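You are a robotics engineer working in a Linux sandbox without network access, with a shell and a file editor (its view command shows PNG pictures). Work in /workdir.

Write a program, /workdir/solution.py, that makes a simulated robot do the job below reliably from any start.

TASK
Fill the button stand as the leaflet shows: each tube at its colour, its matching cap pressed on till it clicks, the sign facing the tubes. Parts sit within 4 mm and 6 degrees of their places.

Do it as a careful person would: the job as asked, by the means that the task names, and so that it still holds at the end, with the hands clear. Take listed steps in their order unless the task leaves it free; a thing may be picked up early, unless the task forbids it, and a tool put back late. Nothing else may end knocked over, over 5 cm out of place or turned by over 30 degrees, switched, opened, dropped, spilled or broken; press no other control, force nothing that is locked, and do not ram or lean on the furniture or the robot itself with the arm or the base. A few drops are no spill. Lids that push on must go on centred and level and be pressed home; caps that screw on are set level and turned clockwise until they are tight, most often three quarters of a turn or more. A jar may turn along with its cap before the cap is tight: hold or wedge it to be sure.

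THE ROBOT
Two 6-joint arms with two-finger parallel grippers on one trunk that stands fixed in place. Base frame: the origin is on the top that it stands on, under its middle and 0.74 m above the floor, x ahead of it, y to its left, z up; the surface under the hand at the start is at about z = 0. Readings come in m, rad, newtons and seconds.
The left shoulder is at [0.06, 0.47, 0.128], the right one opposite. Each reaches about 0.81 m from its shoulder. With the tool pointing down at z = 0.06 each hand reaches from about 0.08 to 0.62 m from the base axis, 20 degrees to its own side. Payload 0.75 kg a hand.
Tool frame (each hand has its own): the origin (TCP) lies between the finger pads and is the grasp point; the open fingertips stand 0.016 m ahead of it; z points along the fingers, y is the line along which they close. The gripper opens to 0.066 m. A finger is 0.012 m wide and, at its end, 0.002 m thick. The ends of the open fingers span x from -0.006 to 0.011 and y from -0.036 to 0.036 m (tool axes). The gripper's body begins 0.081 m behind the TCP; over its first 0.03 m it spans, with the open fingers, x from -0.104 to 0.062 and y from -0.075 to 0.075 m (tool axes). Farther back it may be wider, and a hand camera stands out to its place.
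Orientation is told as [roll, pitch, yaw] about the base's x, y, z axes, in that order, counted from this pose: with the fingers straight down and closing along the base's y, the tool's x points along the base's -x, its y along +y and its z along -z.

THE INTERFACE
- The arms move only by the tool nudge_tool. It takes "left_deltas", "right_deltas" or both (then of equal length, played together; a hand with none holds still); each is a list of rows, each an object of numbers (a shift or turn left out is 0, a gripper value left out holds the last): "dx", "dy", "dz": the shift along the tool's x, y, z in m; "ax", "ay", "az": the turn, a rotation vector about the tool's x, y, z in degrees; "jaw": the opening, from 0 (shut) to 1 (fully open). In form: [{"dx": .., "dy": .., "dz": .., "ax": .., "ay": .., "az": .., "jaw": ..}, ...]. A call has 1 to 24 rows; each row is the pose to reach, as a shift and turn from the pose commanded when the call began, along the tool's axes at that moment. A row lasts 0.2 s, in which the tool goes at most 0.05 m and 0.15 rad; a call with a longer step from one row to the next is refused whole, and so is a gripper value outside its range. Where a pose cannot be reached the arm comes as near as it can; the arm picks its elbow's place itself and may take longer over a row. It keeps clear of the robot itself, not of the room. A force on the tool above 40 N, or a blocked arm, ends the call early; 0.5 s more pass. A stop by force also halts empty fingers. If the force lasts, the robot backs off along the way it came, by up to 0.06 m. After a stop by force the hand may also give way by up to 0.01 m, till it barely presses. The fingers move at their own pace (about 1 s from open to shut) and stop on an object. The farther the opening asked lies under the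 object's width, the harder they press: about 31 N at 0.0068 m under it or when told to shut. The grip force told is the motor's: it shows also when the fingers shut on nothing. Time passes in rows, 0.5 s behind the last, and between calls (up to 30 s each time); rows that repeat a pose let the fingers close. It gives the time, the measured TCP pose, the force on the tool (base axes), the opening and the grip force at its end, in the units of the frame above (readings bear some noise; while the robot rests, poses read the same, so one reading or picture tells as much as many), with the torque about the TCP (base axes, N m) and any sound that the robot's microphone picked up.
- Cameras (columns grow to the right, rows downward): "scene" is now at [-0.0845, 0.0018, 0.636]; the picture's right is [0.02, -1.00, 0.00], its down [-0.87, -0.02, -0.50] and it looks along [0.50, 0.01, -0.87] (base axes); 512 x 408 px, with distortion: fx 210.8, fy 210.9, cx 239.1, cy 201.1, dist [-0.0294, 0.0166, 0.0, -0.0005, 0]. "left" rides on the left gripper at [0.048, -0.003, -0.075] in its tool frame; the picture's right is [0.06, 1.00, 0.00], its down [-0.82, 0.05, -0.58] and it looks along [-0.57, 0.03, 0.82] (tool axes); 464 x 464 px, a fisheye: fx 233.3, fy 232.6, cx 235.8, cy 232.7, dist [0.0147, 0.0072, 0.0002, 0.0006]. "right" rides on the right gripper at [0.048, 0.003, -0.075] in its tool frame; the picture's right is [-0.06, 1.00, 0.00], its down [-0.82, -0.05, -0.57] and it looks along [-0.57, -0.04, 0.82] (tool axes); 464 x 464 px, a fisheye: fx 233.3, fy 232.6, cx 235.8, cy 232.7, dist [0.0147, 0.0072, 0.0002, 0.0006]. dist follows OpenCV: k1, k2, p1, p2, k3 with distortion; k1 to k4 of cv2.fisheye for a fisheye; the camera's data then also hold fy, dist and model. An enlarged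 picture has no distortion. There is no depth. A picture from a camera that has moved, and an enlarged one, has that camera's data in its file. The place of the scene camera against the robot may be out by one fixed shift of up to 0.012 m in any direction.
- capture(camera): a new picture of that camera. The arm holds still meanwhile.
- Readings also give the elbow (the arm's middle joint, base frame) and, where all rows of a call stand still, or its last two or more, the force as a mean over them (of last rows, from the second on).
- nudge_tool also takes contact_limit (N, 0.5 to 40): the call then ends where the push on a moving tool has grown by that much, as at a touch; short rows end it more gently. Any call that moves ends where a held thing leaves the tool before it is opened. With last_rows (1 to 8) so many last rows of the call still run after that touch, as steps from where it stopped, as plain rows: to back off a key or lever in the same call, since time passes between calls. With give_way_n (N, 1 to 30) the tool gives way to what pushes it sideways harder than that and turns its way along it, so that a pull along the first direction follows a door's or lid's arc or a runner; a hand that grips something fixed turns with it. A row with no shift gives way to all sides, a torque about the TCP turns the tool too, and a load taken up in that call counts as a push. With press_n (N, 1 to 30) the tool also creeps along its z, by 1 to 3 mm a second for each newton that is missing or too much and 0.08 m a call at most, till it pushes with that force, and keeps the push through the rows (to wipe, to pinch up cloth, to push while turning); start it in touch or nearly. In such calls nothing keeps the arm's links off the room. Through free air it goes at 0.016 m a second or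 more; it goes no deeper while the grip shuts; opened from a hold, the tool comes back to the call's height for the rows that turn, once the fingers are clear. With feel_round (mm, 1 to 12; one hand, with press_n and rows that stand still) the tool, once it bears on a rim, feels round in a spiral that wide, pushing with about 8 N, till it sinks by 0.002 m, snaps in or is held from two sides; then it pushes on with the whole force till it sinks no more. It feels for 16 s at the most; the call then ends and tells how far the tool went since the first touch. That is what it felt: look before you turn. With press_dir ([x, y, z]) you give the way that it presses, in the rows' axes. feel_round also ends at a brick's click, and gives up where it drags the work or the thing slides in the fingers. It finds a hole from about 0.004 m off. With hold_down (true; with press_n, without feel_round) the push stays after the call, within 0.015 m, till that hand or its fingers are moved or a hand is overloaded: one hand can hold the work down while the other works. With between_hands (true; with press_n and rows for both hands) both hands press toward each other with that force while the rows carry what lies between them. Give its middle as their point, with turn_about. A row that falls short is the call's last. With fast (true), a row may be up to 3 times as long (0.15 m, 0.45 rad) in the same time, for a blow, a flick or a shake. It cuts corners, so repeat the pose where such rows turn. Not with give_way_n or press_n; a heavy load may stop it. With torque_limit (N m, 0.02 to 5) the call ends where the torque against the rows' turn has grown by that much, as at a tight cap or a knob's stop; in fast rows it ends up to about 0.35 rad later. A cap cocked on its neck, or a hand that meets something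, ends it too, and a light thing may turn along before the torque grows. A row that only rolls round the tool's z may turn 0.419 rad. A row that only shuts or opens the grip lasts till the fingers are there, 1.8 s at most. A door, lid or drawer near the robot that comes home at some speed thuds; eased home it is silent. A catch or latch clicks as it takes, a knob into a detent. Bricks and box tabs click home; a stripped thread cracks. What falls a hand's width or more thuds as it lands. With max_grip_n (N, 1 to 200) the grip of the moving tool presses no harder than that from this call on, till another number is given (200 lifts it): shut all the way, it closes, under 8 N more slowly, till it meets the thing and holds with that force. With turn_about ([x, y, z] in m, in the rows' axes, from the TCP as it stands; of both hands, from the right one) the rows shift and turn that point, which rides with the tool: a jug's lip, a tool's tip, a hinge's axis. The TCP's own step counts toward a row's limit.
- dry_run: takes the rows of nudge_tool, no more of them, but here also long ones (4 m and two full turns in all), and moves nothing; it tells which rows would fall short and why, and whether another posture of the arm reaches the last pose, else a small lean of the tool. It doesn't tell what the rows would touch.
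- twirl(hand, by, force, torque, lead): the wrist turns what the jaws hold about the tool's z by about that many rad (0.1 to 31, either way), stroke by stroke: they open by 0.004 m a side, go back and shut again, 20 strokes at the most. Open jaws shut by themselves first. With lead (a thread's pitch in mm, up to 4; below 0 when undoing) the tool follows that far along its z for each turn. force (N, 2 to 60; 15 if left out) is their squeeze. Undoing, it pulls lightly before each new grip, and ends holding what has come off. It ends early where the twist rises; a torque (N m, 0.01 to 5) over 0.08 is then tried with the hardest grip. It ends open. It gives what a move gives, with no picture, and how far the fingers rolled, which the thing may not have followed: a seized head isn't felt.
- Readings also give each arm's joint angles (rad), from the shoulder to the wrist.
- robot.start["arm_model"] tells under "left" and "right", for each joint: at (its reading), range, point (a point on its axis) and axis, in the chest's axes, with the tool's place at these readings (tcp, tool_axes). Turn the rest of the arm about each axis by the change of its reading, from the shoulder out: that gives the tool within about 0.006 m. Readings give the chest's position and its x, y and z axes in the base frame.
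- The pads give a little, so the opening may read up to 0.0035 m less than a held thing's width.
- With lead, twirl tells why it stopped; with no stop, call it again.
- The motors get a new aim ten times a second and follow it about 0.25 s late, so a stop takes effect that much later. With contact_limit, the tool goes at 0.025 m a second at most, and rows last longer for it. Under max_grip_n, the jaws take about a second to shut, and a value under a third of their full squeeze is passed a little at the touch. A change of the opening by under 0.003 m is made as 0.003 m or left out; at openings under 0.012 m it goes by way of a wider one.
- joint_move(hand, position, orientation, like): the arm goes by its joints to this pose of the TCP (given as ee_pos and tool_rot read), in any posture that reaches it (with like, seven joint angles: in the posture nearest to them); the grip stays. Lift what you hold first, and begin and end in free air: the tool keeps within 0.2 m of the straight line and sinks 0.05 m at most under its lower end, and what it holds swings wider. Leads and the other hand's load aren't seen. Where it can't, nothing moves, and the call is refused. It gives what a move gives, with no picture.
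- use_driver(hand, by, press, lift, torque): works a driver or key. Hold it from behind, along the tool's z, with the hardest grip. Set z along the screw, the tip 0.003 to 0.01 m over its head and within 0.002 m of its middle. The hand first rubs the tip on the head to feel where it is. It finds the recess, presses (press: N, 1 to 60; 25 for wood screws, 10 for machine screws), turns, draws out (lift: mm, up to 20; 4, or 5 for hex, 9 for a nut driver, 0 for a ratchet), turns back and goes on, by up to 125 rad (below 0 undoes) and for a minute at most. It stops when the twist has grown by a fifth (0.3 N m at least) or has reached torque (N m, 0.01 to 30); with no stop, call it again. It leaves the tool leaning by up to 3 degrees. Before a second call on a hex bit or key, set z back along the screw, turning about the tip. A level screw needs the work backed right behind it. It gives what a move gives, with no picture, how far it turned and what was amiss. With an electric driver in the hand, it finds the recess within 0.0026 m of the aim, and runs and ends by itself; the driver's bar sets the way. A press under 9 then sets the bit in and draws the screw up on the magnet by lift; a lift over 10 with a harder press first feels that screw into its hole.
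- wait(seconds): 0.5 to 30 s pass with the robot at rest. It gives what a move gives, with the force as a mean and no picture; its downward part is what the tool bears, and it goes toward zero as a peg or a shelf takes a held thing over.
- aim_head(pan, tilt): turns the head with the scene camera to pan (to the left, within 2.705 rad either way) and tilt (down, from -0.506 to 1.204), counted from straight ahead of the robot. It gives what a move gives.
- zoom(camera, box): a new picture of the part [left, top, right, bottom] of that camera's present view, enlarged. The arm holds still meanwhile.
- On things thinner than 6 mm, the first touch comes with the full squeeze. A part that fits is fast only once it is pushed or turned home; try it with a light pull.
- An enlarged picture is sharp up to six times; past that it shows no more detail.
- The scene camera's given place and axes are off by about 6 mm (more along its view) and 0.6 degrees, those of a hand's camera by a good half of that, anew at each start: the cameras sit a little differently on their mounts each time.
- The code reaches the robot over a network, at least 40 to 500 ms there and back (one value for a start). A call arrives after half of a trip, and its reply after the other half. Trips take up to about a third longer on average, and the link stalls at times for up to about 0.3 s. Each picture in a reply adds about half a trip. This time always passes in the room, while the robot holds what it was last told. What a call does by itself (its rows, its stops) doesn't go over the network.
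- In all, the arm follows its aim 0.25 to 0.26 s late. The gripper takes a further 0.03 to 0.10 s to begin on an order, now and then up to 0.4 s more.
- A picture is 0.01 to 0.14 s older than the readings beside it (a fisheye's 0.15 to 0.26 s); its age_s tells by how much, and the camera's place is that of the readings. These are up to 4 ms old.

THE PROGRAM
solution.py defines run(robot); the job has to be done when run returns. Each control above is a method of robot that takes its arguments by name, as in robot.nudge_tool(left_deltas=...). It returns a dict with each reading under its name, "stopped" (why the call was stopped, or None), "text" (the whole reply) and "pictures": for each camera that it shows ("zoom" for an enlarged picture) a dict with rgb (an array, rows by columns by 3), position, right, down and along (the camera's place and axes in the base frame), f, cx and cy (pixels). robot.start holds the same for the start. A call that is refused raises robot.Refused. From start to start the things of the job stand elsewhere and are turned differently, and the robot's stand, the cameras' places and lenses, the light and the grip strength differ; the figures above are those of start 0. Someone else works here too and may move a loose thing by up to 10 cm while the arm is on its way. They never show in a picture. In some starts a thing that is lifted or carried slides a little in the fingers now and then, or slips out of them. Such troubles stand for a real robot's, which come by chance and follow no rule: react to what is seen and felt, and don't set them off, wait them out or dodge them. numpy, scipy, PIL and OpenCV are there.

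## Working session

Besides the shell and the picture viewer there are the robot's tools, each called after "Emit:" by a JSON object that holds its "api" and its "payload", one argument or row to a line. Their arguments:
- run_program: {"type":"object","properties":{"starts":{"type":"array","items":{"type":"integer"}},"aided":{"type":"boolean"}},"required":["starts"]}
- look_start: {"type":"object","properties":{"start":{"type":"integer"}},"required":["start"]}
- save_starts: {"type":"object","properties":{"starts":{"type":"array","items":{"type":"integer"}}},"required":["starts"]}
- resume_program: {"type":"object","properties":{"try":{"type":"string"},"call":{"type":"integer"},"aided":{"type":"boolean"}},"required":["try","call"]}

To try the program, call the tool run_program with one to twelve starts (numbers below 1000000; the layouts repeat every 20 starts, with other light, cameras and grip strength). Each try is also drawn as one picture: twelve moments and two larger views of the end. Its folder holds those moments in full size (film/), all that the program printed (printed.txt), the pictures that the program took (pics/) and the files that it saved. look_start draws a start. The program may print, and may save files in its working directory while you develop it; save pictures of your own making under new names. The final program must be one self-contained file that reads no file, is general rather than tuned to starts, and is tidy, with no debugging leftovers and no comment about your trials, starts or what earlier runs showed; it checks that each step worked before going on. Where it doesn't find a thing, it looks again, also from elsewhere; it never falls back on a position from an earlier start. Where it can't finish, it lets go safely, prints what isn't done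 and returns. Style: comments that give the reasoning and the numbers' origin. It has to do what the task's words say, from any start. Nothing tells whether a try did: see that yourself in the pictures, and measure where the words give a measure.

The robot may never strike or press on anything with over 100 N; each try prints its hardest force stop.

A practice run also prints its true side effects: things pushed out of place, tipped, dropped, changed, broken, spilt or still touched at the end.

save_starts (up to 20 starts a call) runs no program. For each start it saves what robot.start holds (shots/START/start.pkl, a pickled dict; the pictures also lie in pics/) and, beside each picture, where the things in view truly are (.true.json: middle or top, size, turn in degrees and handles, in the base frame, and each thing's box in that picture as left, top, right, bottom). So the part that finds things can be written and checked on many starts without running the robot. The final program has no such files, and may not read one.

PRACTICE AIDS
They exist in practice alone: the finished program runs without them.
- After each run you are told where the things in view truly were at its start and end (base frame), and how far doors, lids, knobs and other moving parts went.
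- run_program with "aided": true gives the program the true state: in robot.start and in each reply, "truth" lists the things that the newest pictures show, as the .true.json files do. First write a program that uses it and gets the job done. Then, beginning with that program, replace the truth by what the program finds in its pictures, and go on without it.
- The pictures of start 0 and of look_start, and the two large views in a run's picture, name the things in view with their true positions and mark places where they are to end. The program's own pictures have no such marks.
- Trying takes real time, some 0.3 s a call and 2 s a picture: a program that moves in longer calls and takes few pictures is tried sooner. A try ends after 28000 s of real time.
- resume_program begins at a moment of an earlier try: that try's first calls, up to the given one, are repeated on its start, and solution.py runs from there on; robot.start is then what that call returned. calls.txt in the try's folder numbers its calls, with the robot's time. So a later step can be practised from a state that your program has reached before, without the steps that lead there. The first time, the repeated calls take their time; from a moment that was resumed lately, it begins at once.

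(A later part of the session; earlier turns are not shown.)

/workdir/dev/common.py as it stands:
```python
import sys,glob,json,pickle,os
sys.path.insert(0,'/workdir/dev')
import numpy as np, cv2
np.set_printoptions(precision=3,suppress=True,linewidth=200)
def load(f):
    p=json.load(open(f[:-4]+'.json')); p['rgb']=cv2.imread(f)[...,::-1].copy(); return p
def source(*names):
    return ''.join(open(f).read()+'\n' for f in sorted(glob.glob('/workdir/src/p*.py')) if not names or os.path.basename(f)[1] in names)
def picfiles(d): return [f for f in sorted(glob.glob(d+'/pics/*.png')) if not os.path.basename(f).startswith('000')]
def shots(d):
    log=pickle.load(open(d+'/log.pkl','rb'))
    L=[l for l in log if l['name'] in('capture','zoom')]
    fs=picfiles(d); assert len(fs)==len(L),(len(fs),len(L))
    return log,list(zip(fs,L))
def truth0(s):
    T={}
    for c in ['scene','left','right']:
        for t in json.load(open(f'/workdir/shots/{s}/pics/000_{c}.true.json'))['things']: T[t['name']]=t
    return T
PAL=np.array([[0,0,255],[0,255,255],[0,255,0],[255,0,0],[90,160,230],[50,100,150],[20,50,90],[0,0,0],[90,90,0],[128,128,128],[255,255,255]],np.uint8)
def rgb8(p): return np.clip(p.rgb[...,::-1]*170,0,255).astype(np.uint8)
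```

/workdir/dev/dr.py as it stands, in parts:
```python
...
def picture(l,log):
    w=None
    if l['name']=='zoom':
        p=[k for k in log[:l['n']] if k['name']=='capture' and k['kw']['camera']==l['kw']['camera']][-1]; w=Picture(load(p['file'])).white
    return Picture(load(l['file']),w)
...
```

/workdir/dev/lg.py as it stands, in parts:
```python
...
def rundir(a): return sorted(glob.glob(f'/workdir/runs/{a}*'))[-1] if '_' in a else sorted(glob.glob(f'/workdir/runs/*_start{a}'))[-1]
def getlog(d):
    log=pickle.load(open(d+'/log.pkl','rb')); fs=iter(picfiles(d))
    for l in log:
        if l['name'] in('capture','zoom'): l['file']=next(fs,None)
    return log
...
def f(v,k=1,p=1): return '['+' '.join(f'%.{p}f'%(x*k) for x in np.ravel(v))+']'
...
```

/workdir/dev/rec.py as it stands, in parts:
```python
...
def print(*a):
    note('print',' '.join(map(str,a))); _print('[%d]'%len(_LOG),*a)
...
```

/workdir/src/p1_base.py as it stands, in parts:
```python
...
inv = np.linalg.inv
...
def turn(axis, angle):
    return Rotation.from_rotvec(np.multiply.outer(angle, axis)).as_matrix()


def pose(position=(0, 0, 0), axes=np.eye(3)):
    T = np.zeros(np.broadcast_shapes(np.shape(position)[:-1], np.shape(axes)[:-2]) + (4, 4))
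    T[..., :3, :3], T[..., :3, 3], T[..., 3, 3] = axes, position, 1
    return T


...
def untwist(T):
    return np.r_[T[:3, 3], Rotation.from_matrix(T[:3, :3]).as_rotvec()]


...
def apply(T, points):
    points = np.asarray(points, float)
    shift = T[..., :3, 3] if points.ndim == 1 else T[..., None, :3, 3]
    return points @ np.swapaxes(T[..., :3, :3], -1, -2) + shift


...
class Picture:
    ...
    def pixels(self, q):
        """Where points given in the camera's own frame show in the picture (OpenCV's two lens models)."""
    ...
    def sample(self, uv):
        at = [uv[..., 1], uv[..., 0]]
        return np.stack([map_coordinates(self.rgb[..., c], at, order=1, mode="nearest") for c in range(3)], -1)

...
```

```bash
cd /workdir/dev && python3 - <<'E'
import sys; sys.argv=['x']
from lg import *
log=getlog(rundir('0')); last=None
for l in log:
    for t in l['truth'] or []:
        if t['name']=='button stand' and (t['centre'],t['yaw'])!=last: last=(t['centre'],t['yaw']); print(l['n'],l['where'],last)
E
python3 lg.py 0 7-60 sign | cut -c1-200
```

```text
1  ([0.374, -0.044, 0.02], 59.0)
314 park>travel ([0.321, -0.018, 0.02], 70.0)
7 survey>survey zoom s <butign [453 -293 85] t0>
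8 survey>survey zoom s | sign [0.8 0.6 1.6][-0.4 0.2 3.7] 151/0.57 <butign [453 -293 85] t0>
9 fetch>calibrate>vantage>travel nudg r n19 p[357.3 -78.5 196.0] F[-2.5 -3.0 -1.6] o66.0 <butign [453 -293 85] t0>
10 fetch>calibrate>vantage capt r | fingers [-5.3 1.2 6.8][0.1 0.0 -0.0] 120/0.95 | stand [-5.7 -0.2 1.2][4.1 -3.2 1.1] 449/0.96 <butign [453 -293 85] t0>
11 fetch>calibrate>vantage>travel nudg r n9 p[357.3 -67.8 191.2] F[3.2 3.8 0.4] o66.0 <butign [453 -293 85] t0>
12 fetch>calibrate>vantage capt r | stand [-0.8 1.7 1.7][0.2 0.4 0.3] 416/0.94 <butign [453 -293 85] t0>
13 fetch>calibrate>vantage>travel nudg r n13 p[359.5 -77.4 205.0] F[-0.9 -1.9 -0.7] o66.0 <butign [453 -293 85] t0>
14 fetch>calibrate>vantage capt r | stand [-0.6 -0.1 0.9][0.0 -0.3 -0.1] 438/0.94 <butign [453 -293 85] t0>
15 fetch>travel nudg r n20 p[456.2 -283.8 196.0] F[3.8 2.2 1.5] o34.0 <butign [453 -293 85] t0>
16 fetch capt r | sign [0.9 -2.9 -2.8][-0.6 -0.8 -0.0] 198/0.93 <butign [453 -293 85] t0>
17 fetch>settle nudg r n9 p[454.3 -288.3 197.9] F[2.6 1.7 0.9] o34.0 <butign [453 -293 85] t0>
18 fetch capt r | sign [-0.6 -1.9 -2.9][-0.5 -0.4 0.2] 204/0.96 <butign [453 -293 85] t0>
19 fetch>settle nudg r n9 p[455.8 -287.7 196.7] F[3.4 1.5 1.5] o34.0 <butign [453 -293 85] t0>
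20 fetch capt r | sign [-0.4 -1.9 -3.0][-0.5 -0.4 0.1] 193/0.91 <butign [453 -293 85] t0>
21 fetch>lower nudg r n12 p[455.7 -287.6 155.2] F[0.9 0.9 1.9] o34.0 contact=6 <butign [453 -293 85] t0>
22 fetch>jaws nudg r n1 p[455.7 -287.8 155.1] F[-0.7 0.6 0.4] o3.0 <butign [453 -293 85] t0>
23 fetch nudg r n8 p[454.6 -288.8 192.1] F[-0.5 -0.1 -2.0] o3.0 <butign [452 -294 122] t0>
24 fetch nudg r n1 p[456.9 -289.0 198.3] F[0.4 -0.5 -1.7] o3.0 <butign [455 -294 128] t1>
25 tcher>calibrate>vantage>travel nudg l n21 p[330.7 32.3 196.4] F[-2.4 4.7 -1.9] o66.0 <butign [455 -294 130] t1>
26 post_watcher>calibrate>vantage capt l | fingers [-1.6 0.6 0.3][-0.2 -0.0 0.1] 99/0.79 | stand [-3.5 -1.8 1.0][2.1 -0.7 -5.8] 298/0.72 <butign [455 -294 130] t1>
27 tcher>calibrate>vantage>travel nudg l n8 p[345.7 0.9 199.5] F[0.5 -0.2 1.3] o66.0 <butign [455 -294 131] t1>
28 post_watcher>calibrate>vantage capt l | stand [-1.3 0.2 -1.1][-0.1 0.3 -0.2] 350/0.84 <butign [455 -294 131] t1>
29 tcher>calibrate>vantage>travel nudg l n13 p[328.4 21.6 191.9] F[2.4 -3.9 0.6] o66.0 <butign [455 -294 132] t1>
30 post_watcher>calibrate>vantage capt l | stand [-1.3 0.4 0.8][0.3 0.0 -0.2] 368/0.88 <butign [455 -294 132] t1>
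31 _sign>post_watcher>park>travel nudg l n18 p[293.2 379.0 284.6] F[2.3 -0.2 1.3] o66.0 <butign [456 -294 132] t1>
32 deliver>put_sign>post_watcher capt l <butign [456 -294 132] t1>
33 deliver>put_sign>post_watcher zoom l | stand [0.1 -0.6 -0.4][0.6 0.4 -0.1] 292/0.74 <butign [456 -294 132] t1>
34 deliver>put_sign>travel nudg r n24 p[373.1 -70.1 248.2] F[-2.8 -4.6 -3.4] o3.0 <butign [376 -58 173] t2>
35 deliver>put_sign>travel nudg r n3 p[338.2 -40.1 215.2] F[3.1 3.9 0.2] o3.0 <butign [339 -28 140] t2>
36 deliver>put_sign>sight zoom s | sign [0.6 1.7 -0.0][0.1 2.1 0.0] 43/0.08 <butign [339 -28 140] t2>
37 deliver>put_sign>sight zoom l | sign [0.6 1.7 -0.0][0.1 2.1 0.0] 43/0.08 || corners 0.0243 0.0185 [-6.2 -2.2 21.4 -1.1  2.4 -0.1] <butign [339 -28 140] t2>
38 deliver>put_sign>hover>settle nudg r n11 p[330.2 -47.3 203.5] F[1.9 3.6 1.0] o3.0 <butign [335 -25 130] t6>
39 deliver>put_sign>hover>settle nudg r n9 p[333.7 -49.7 205.3] F[2.6 3.0 0.3] o3.0 <butign [339 -27 132] t6>
40 deliver>put_sign>hover>settle nudg r n9 p[333.6 -49.2 204.9] F[0.5 3.3 0.1] o3.0 <butign [339 -27 132] t6>
41 deliver>put_sign>hover>settle nudg r n9 p[333.4 -50.6 205.6] F[1.3 2.6 1.0] o3.0 <butign [339 -28 132] t6>
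42 deliver>put_sign>hover>sight zoom s | sign [2.3 2.1 0.3][0.1 0.0 -1.3] 64/0.12 <butign [339 -28 132] t6>
43 deliver>put_sign>hover>sight zoom l | sign [2.3 2.1 0.3][0.1 0.0 -1.3] 64/0.12 <butign [339 -28 132] t6>
44 deliver>put_sign>hover>settle nudg r n8 p[333.7 -52.0 203.2] F[1.2 2.9 1.2] o3.0 <butign [339 -30 130] t6>
45 deliver>put_sign>hover>sight zoom s | sign [-3.0 -1.1 -0.4][-0.3 0.4 -1.0] 57/0.11 <butign [339 -30 130] t6>
46 deliver>put_sign>hover>sight zoom l | sign [-3.0 -1.1 -0.4][-0.3 0.4 -1.0] 57/0.11 <butign [339 -30 130] t6>
47 deliver>put_sign>hover>settle nudg r n9 p[333.6 -50.1 203.7] F[0.7 2.2 0.8] o3.0 <butign [339 -27 131] t6>
48 deliver>put_sign>hover>settle nudg r n9 p[335.5 -49.1 207.4] F[0.3 0.6 0.2] o3.0 <butign [341 -26 134] t7>
49 deliver>put_sign>hover>settle nudg r n9 p[334.2 -50.1 206.0] F[0.0 0.5 0.3] o3.0 <butign [340 -27 133] t7>
50 deliver>put_sign>hover>sight zoom s | sign [2.1 2.2 0.1][0.2 -0.1 -0.3] 67/0.13 <butign [340 -27 133] t7>
51 deliver>put_sign>hover>sight zoom l | sign [2.1 2.2 0.1][0.2 -0.1 -0.3] 67/0.13 <butign [340 -27 133] t7>
52 deliver>put_sign>hover>settle nudg r n8 p[335.2 -51.8 203.0] F[0.5 1.1 0.2] o3.0 <butign [341 -30 130] t6>
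53 deliver>put_sign>hover>sight zoom s | sign [0.4 0.5 0.6][-0.3 0.3 -0.1] 56/0.11 <butign [341 -30 130] t6>
54 deliver>put_sign>hover>sight zoom l | sign [0.4 0.5 0.6][-0.3 0.3 -0.1] 56/0.11 <butign [341 -30 130] t6>
55 deliver>put_sign>lower nudg r n10 p[335.2 -51.7 199.5] F[-1.2 -0.3 0.9] o3.0 contact=4 STOP stopped in row 6 (.. the force on the tool ch <butign [340 -30 126] t5>
56 deliver>put_sign>lower nudg r n8 p[335.1 -51.7 199.0] F[-0.4 -0.6 1.4] o3.0 contact=4 STOP stopped in row 4 (.. the force on the tool ch <butign [340 -31 125] t5>
57 deliver>put_sign>sight zoom s | sign [-2.0 -0.0 0.1][-0.1 1.9 -0.5] 56/0.11 <butign [339 -31 125] t5>
58 deliver>put_sign>sight zoom l | sign [-2.0 -0.0 0.1][-0.1 1.9 -0.5] 56/0.11 || corners 0.0025 0.0116 [-1.6 -0.4  7.1 -0.4 -3.7 -0.8] <butign [339 -31 125] t4>
59 deliver>put_sign>hover>settle nudg r n10 p[337.5 -50.7 200.0] F[2.6 3.7 2.5] o3.0 <butign [342 -28 127] t6>
60 deliver>put_sign>hover>settle nudg r n10 p[336.3 -51.1 200.9] F[2.8 4.1 0.2] o3.0 <butign [341 -27 128] t6>
```

View /workdir/runs/009_start2/film.png

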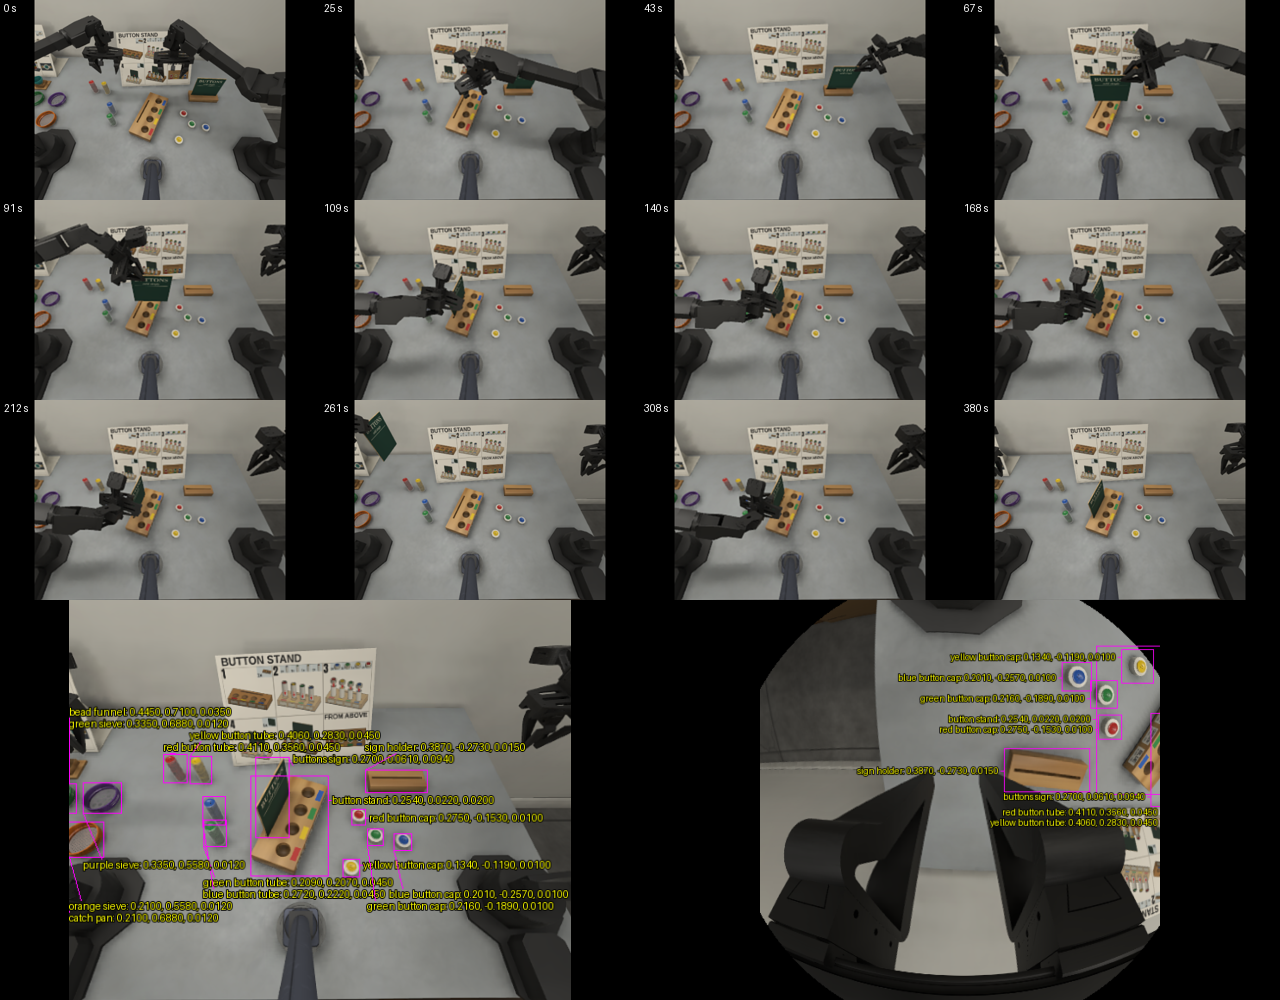

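```bash
cd /workdir/dev && python3 dr.py 0 36,37,57,58 1 && cp ../view/a.png ../view/b.png && python3 dr.py 2 49,50,67,68,77,78,225,226 1 && python3 -c "
import cv2,numpy as np
a=cv2.imread('../view/b.png');b=cv2.imread('../view/a.png');print(a.shape,b.shape)"
```

```text
(928, 1536, 3) (1392, 1536, 3)
```

View /workdir/view/b.png

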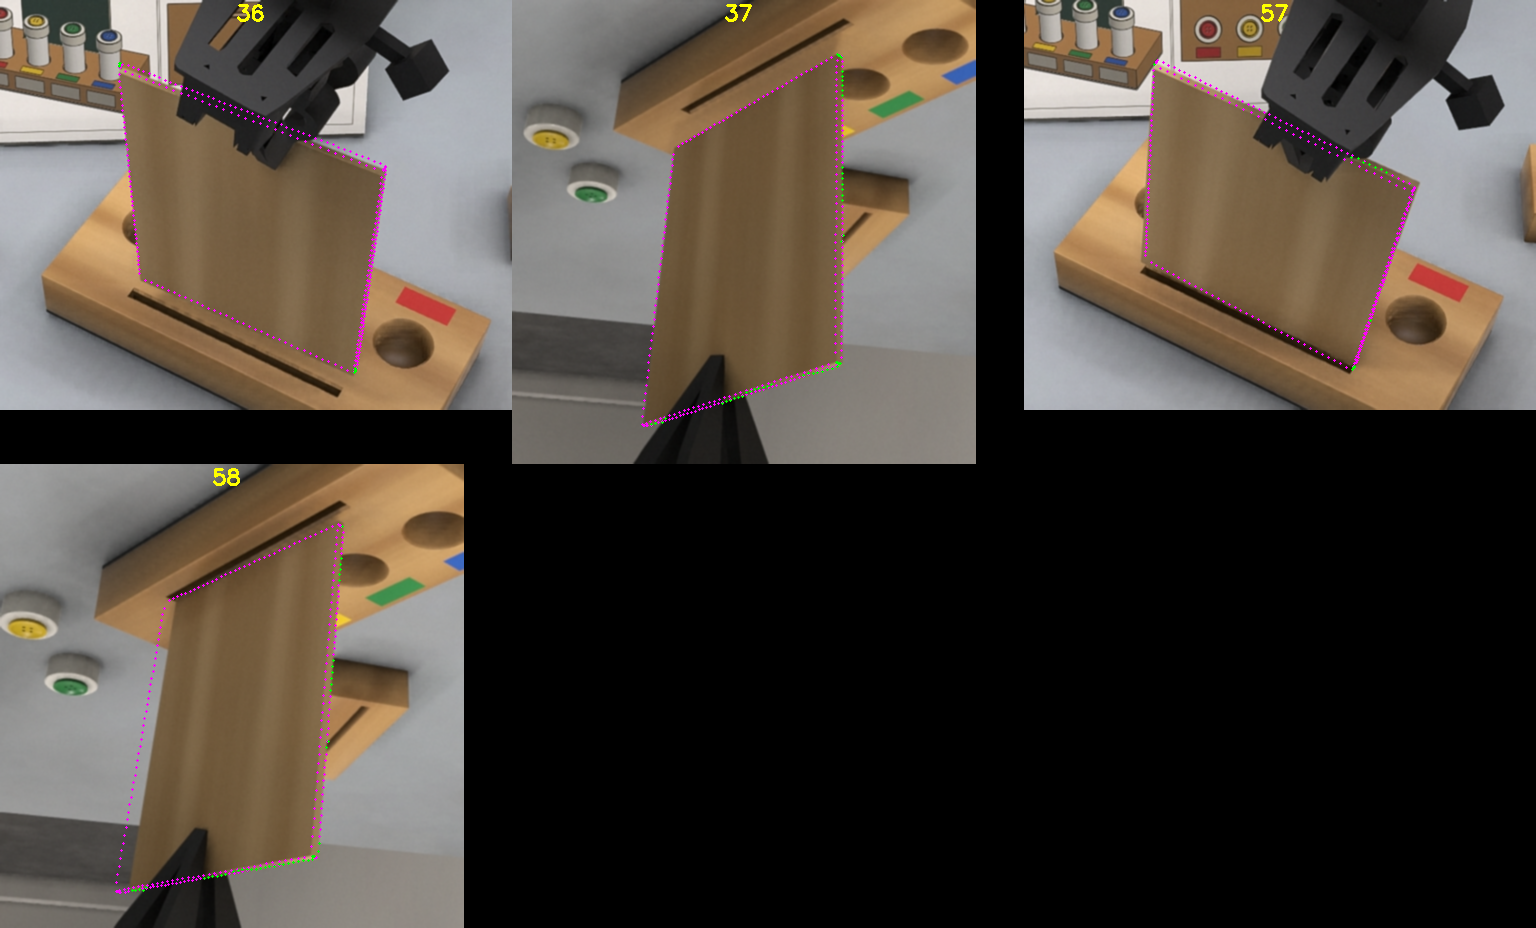

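View /workdir/view/a.png

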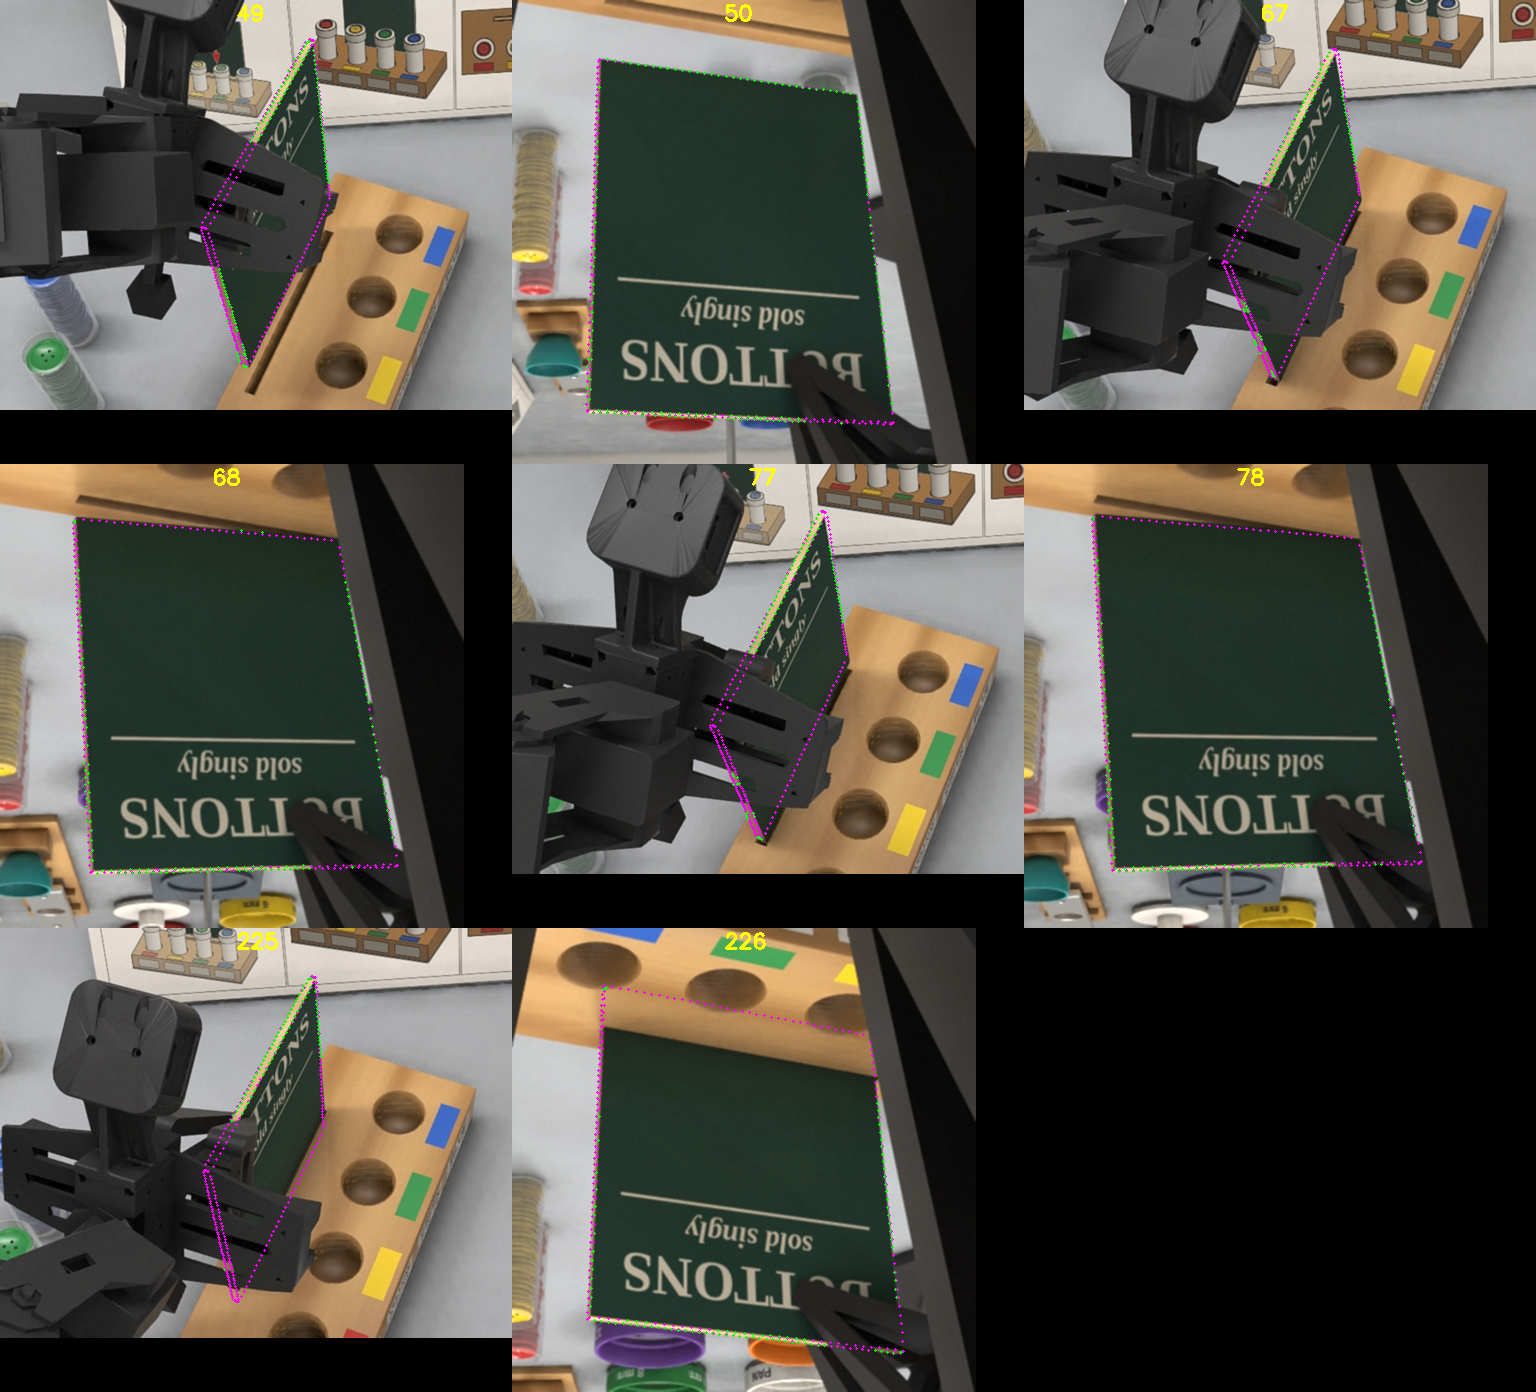

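```bash
cd /workdir/dev && cat > m9.py <<'E'
import sys; sys.argv=['x']
from dr import *
rows=[]
for run in '012':
    log=getlog(rundir(run))
    print(run,[ (t['centre'],t['yaw'],t['tilt']) for t in log[-1]['truth'] if t['name'] in('buttons sign','button stand')])
    for l in log[:50]:
        for n in l['notes']:
            if n[0]=='fit' and n[1]['thing']=='stand':
                pic=picture(l,log); C=n[1]['C']; eye=inv(C)[:3,3]
                ys=np.arange(.028,.0601,.0001); xs=np.linspace(-.05,.05,41)
                P=np.array([[[x,y,0] for x in xs] for y in ys]); pr=pic.sample(pic.pixels(apply(C,P.reshape(-1,3)))).reshape(len(ys),-1,3).mean((1,2))
                g=np.gradient(pr); a=g[:120].argmin(); b=110+g[110:200].argmax()
                xs=np.arange(-.08,.0801,.0001); P=np.array([[[x,y,0] for y in np.linspace(.038,.040,5)] for x in xs]); pr=pic.sample(pic.pixels(apply(C,P.reshape(-1,3)))).reshape(len(xs),-1,3).mean((1,2)); g2=np.gradient(pr)
                print(l['n'],l['name'],l['kw']['camera'],'eye',f(eye,1e3,0),'y %.1f %.1f'%(ys[a]*1e3,ys[b]*1e3),'x %.1f %.1f'%(xs[g2[:200].argmin()]*1e3,xs[1400+g2[1400:].argmax()]*1e3),n[1]['hits'])
E
python3 m9.py; python3 lg.py 2 44-50 | cut -c1-150; python3 dr.py 2 45,46 1
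```

```text
0 [([0.321, -0.018, 0.02], 70.0, 0), ([0.484, -0.406, 0.295], 8.0, 8)]
5 zoom scene eye [-184 420 590] y 37.2 42.4 x -70.9 70.9 340
10 capture right eye [-92 17 228] y 35.3 42.3 x -70.8 71.0 449
12 capture right eye [-87 -31 213] y 35.2 42.2 x -70.7 71.4 416
14 capture right eye [-85 45 233] y 35.3 42.0 x -70.7 70.6 438
26 capture left eye [65 131 226] y 36.7 41.9 x -62.9 70.8 298
28 capture left eye [10 118 219] y 36.6 41.9 x -70.6 70.9 350
30 capture left eye [90 109 216] y 36.3 41.6 x -70.3 70.8 368
33 zoom left eye [380 340 298] y 37.6 42.3 x -71.0 70.7 292
1 [([0.278, 0.047, 0.02], 171.0, 0), ([0.271, 0.006, 0.094], 171.0, 3)]
5 zoom scene eye [352 97 589] y 35.6 40.6 x -70.9 70.7 313
10 capture right eye [29 105 221] y 36.0 41.8 x -70.7 70.8 320
12 capture right eye [-13 84 216] y 36.0 41.5 x -70.9 71.0 365
14 capture right eye [47 70 221] y 35.5 41.6 x -70.8 70.8 370
24 capture left eye [56 -76 233] y 35.4 42.3 x -70.4 70.5 391
26 capture left eye [85 -34 218] y 35.4 42.3 x -71.1 70.7 396
28 capture left eye [28 -91 230] y 35.2 42.1 x -70.9 70.9 404
31 zoom left eye [53 -394 295] y 35.1 42.0 x -71.1 70.7 410
2 [([0.254, 0.022, 0.02], -21.0, 0), ([0.27, 0.061, 0.094], -21.0, 3)]
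5 zoom scene eye [-296 -143 593] y 35.2 42.4 x -70.6 71.0 361
10 capture right eye [-16 -93 230] y 35.2 42.4 x -70.5 71.2 394
12 capture right eye [39 -85 213] y 35.2 42.4 x -70.8 70.8 406
14 capture right eye [-40 -87 227] y 35.1 42.3 x -70.8 71.0 409
26 capture left eye [-75 67 229] y 36.0 41.7 x -70.5 70.8 369
28 capture left eye [-89 27 212] y 35.6 42.2 x -71.3 69.5 407
30 capture left eye [-38 87 230] y 36.1 41.5 x -70.7 70.6 364
47 zoom right eye [196 -442 294] y 34.9 42.6 x -69.7 70.9 250
44 er>hand_over>fetch>park>travel nudg r n23 p[275.1 -438.0 269.2] F[1.6 1.0 1.5] o24.2
45 _sign>post_watcher>park>travel nudg r n15 p[273.9 -376.9 280.2] F[-0.6 -0.1 -0.2] o24.2
46 deliver>put_sign>post_watcher capt r
47 deliver>put_sign>post_watcher zoom r | stand [0.2 1.7 2.0][0.0 0.2 0.1] 250/0.63
48 deliver>put_sign>travel nudg l n13 p[228.6 75.2 223.1] F[0.0 -0.1 2.0] o3.2
49 deliver>put_sign>sight zoom s | sign [1.1 1.2 0.9][0.4 -0.2 -0.0] 223/0.42
50 deliver>put_sign>sight zoom r | sign [1.1 1.2 0.9][0.4 -0.2 -0.0] 223/0.42 || corners 0.0329 0.0349 [ 3.4  0.2 33.9 -0.3 -0.8  0. ]Traceback (most recent call last):
  File "/workdir/dev/dr.py", line 30, in <module>
    ims=[draw(log[int(n)-1],log,sc,len(sys.argv)>5) for n in sys.argv[2].split(',')]
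         ~~~~^^^^^^^^^^^^^^^^^^^^^^^^^^^^^^^^^^^^^^
  File "/workdir/dev/dr.py", line 20, in draw
    im=overlay(picture(l,log),[] if plain else [(thing_of(n[1]['thing']),n[1]['C']) for n in l['notes'] if n[0]=='fit'],sc)
               ~~~~~~~^^^^^^^
  File "/workdir/dev/dr.py", line 11, in picture
    return Picture(load(l['file']),w)
                        ~^^^^^^^^
KeyError: 'file'
```

View /workdir/view/a.png

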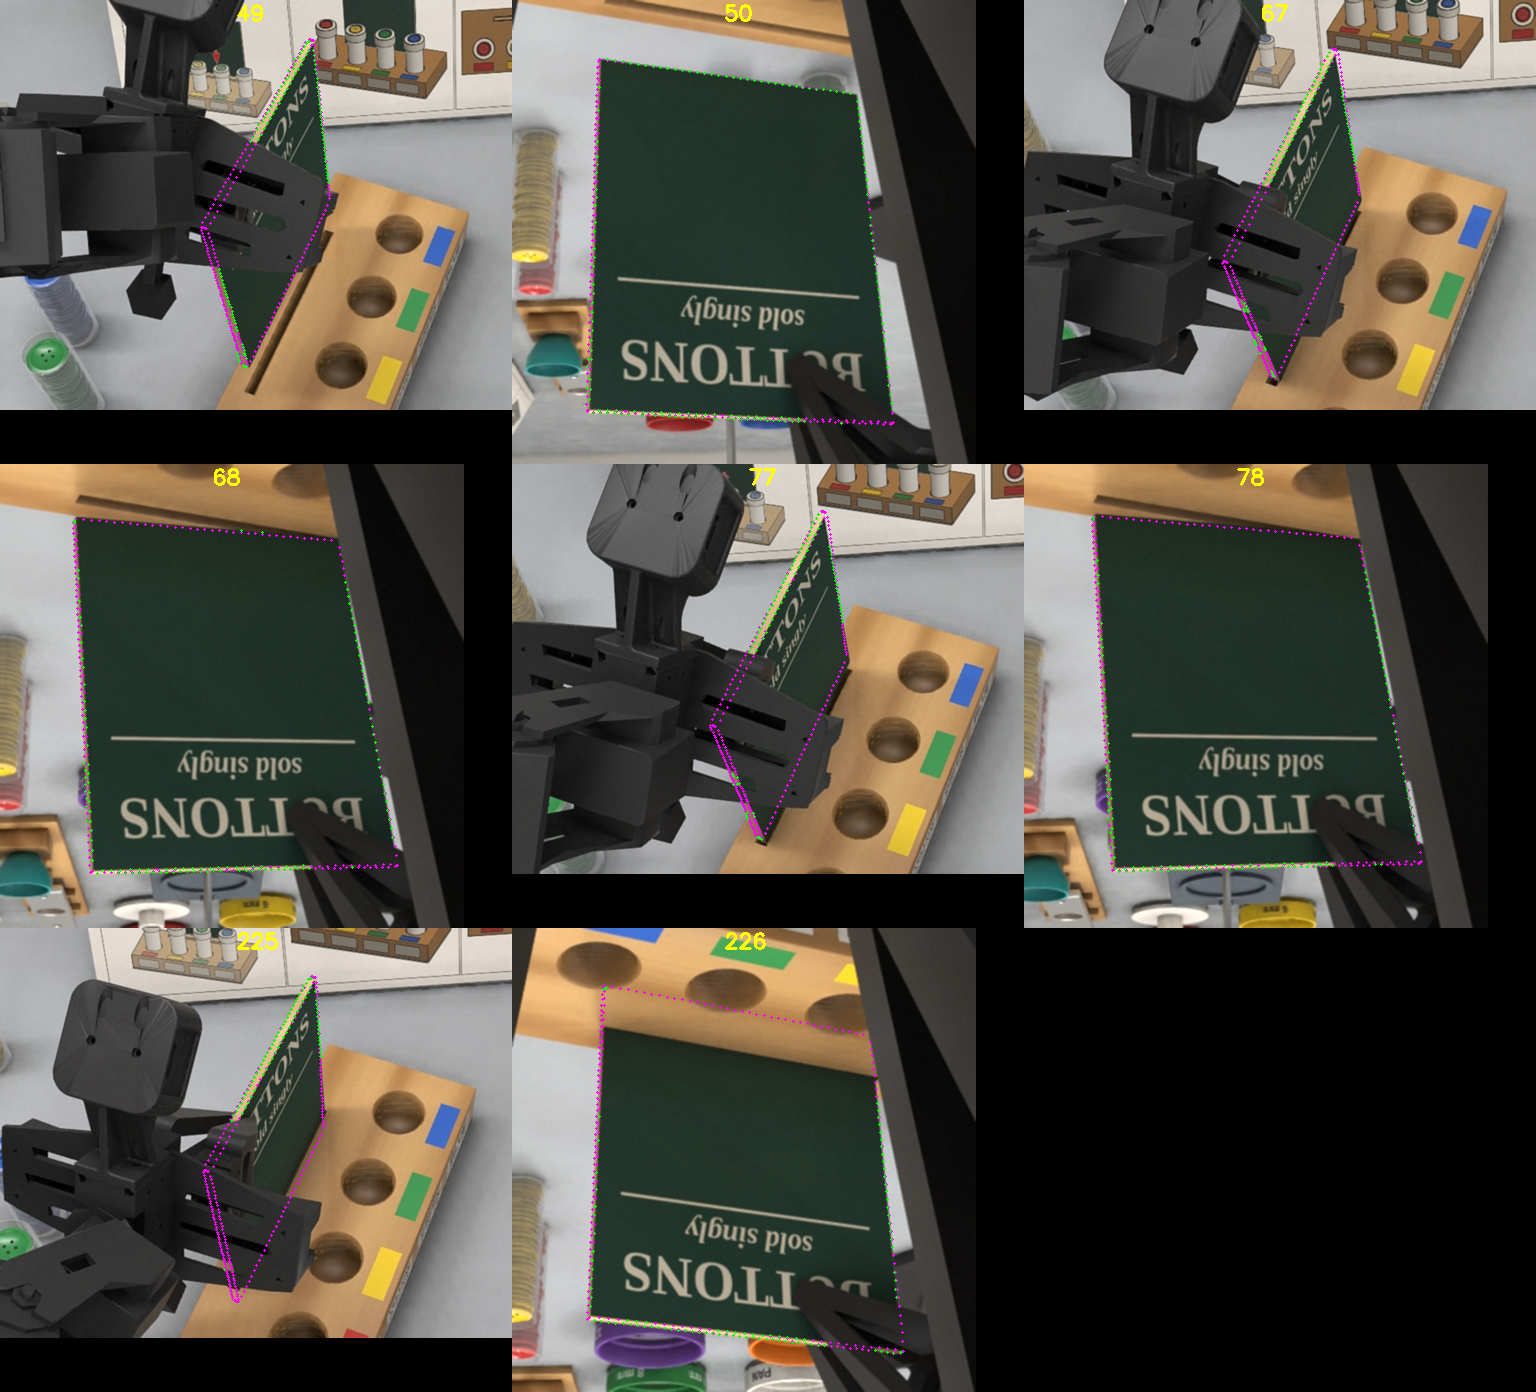

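```bash
cd /workdir/dev && cat > m10.py <<'E'
import sys; runs=sys.argv[1:]; sys.argv=['x']
from dr import *
for run in runs:
    log=getlog(rundir(run)); tr={}; E=[]
    for l in log:
        tr.update({t['name']:t for t in l['truth'] or []})
        S=pose(tr['button stand']['centre'][:2]+[.04],turn(Z,np.radians(tr['button stand']['yaw']))); t=tr['buttons sign']
        for n in l['notes']:
            if n[0]=='fit' and n[1]['thing']=='sign' and 'put_sign' in l['where'] and l['kw']['camera']!='scene':
                M=inv(l['stand'])@n[1]['T']; c=apply(M,.08*Z); ct=apply(inv(S),t['centre']); E.append(c-ct)
                if len(E)<4 or 'hover' not in l['where']: print(l['n'],'est centre',f(c,1e3),'rot',f(untwist(M)[3:],57.3),'true',f(ct,1e3),t['tilt'],t['yaw']-tr['button stand']['yaw'],n[1]['hits'])
    print(run,'bias',f(np.mean(E,0),1e3),f(np.std(E,0),1e3),'stand',f(untwist(inv(S)@log[-1]['stand'])*np.repeat([1e3,57.3],3)))
    for l in log[-7:]:
        for t in l['truth']:
            if t['name']=='buttons sign': print(l['n'],l['where'][-20:],f(apply(inv(S),t['centre']),1e3),t['tilt'],end='; ')
    print()
E
python3 m10.py 1 2
```

```text
34 est centre [-4.9 38.3 112.6] rot [0.8 0.6 -0.9] true [-5.0 37.7 111.0] 1 0.0 134
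39 est centre [2.5 39.9 91.3] rot [0.1 6.1 1.0] true [2.9 38.9 90.0] 6 0.0 118
43 est centre [2.7 39.5 93.3] rot [-0.1 6.0 0.3] true [3.1 38.0 92.0] 6 0.0 113
47 est centre [2.8 38.7 87.4] rot [0.1 5.6 -0.0] true [3.3 37.0 86.0] 5 0.0 111
59 est centre [2.4 40.3 81.6] rot [0.3 6.0 -0.1] true [2.9 38.9 80.0] 6 0.0 106
64 est centre [2.9 40.6 66.4] rot [1.7 2.7 0.9] true [3.1 38.0 66.0] 2 0.0 105
69 est centre [-1.0 42.5 54.0] rot [1.3 0.3 0.6] true [0.1 37.5 54.0] 0 0.0 80
1 bias [-0.4 1.8 1.1] [0.3 1.2 0.5] stand [-0.7 -5.9 0.0 0.0 0.0 0.9]
68 liver>put_sign>sight [0.1 37.5 54.0] 0; 69 liver>put_sign>sight [0.1 37.5 54.0] 0; 70 put_sign>let_go>jaws [0.5 41.6 54.0] 3; 71 iver>put_sign>let_go [0.5 41.6 54.0] 3; 72 iver>put_sign>let_go [0.5 41.6 54.0] 3; 73 park>travel [0.5 41.6 54.0] 3; 74 park>travel [0.5 41.6 54.0] 3; 
50 est centre [2.3 39.6 113.9] rot [-0.3 -0.8 0.0] true [2.0 39.3 114.0] 1 0.0 223
56 est centre [-0.7 39.0 91.9] rot [0.3 -5.8 -0.2] true [-1.7 37.9 92.0] 6 0.0 209
60 est centre [-2.4 39.6 90.6] rot [0.2 -5.8 -0.2] true [-3.0 38.5 91.0] 6 0.0 190
68 est centre [-2.4 39.0 85.8] rot [0.1 -4.9 0.0] true [-3.9 38.1 86.0] 5 0.0 194
78 est centre [-3.2 40.6 82.3] rot [0.8 -5.2 -0.2] true [-5.2 38.7 82.0] 5 0.0 190
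91 est centre [-3.1 40.0 85.6] rot [0.1 -4.8 0.4] true [-5.2 38.7 85.0] 5 1.0 190
101 est centre [-2.7 38.2 86.3] rot [0.4 -5.5 -0.2] true [-5.4 36.5 86.0] 6 0.0 186
113 est centre [-3.6 38.1 85.3] rot [1.0 -4.7 -0.8] true [-6.4 36.1 85.0] 5 0.0 186
124 est centre [-2.6 39.1 85.3] rot [0.4 -4.7 -0.1] true [-5.8 37.4 85.0] 5 0.0 176
140 est centre [-2.2 37.9 86.0] rot [0.6 -5.4 -0.0] true [-5.4 36.5 86.0] 5 0.0 179
163 est centre [-5.0 45.6 97.3] rot [0.4 4.2 0.5] true [-5.5 45.0 98.0] 4 1.0 244
176 est centre [-0.7 37.3 83.7] rot [0.2 -5.0 -0.4] true [-1.0 36.0 86.0] 5 0.0 207
194 est centre [-2.0 38.9 84.1] rot [0.2 -5.5 0.0] true [-3.6 37.2 87.0] 6 0.0 204
202 est centre [-2.5 38.2 83.6] rot [0.3 -5.0 0.0] true [-4.5 36.8 86.0] 5 0.0 201
216 est centre [-3.0 39.6 80.8] rot [1.1 -4.8 -0.0] true [-4.9 37.8 83.0] 5 0.0 204
221 est centre [-3.9 40.1 64.9] rot [1.3 -4.8 -0.3] true [-5.8 37.4 67.0] 5 0.0 183
226 est centre [3.4 39.8 51.6] rot [1.1 0.3 -0.2] true [1.5 38.1 54.0] 0 0.0 163
2 bias [1.9 1.4 -0.9] [0.9 0.5 1.2] stand [-14.3 1.7 0.0 0.0 0.0 0.4]
225 liver>put_sign>sight [1.5 38.1 54.0] 0; 226 liver>put_sign>sight [1.5 38.1 54.0] 0; 227 put_sign>let_go>jaws [1.0 42.1 54.0] 3; 228 iver>put_sign>let_go [1.0 42.1 54.0] 3; 229 iver>put_sign>let_go [1.0 42.1 54.0] 3; 230 park>travel [1.0 42.1 54.0] 3; 231 park>travel [1.0 42.1 54.0] 3; 
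```

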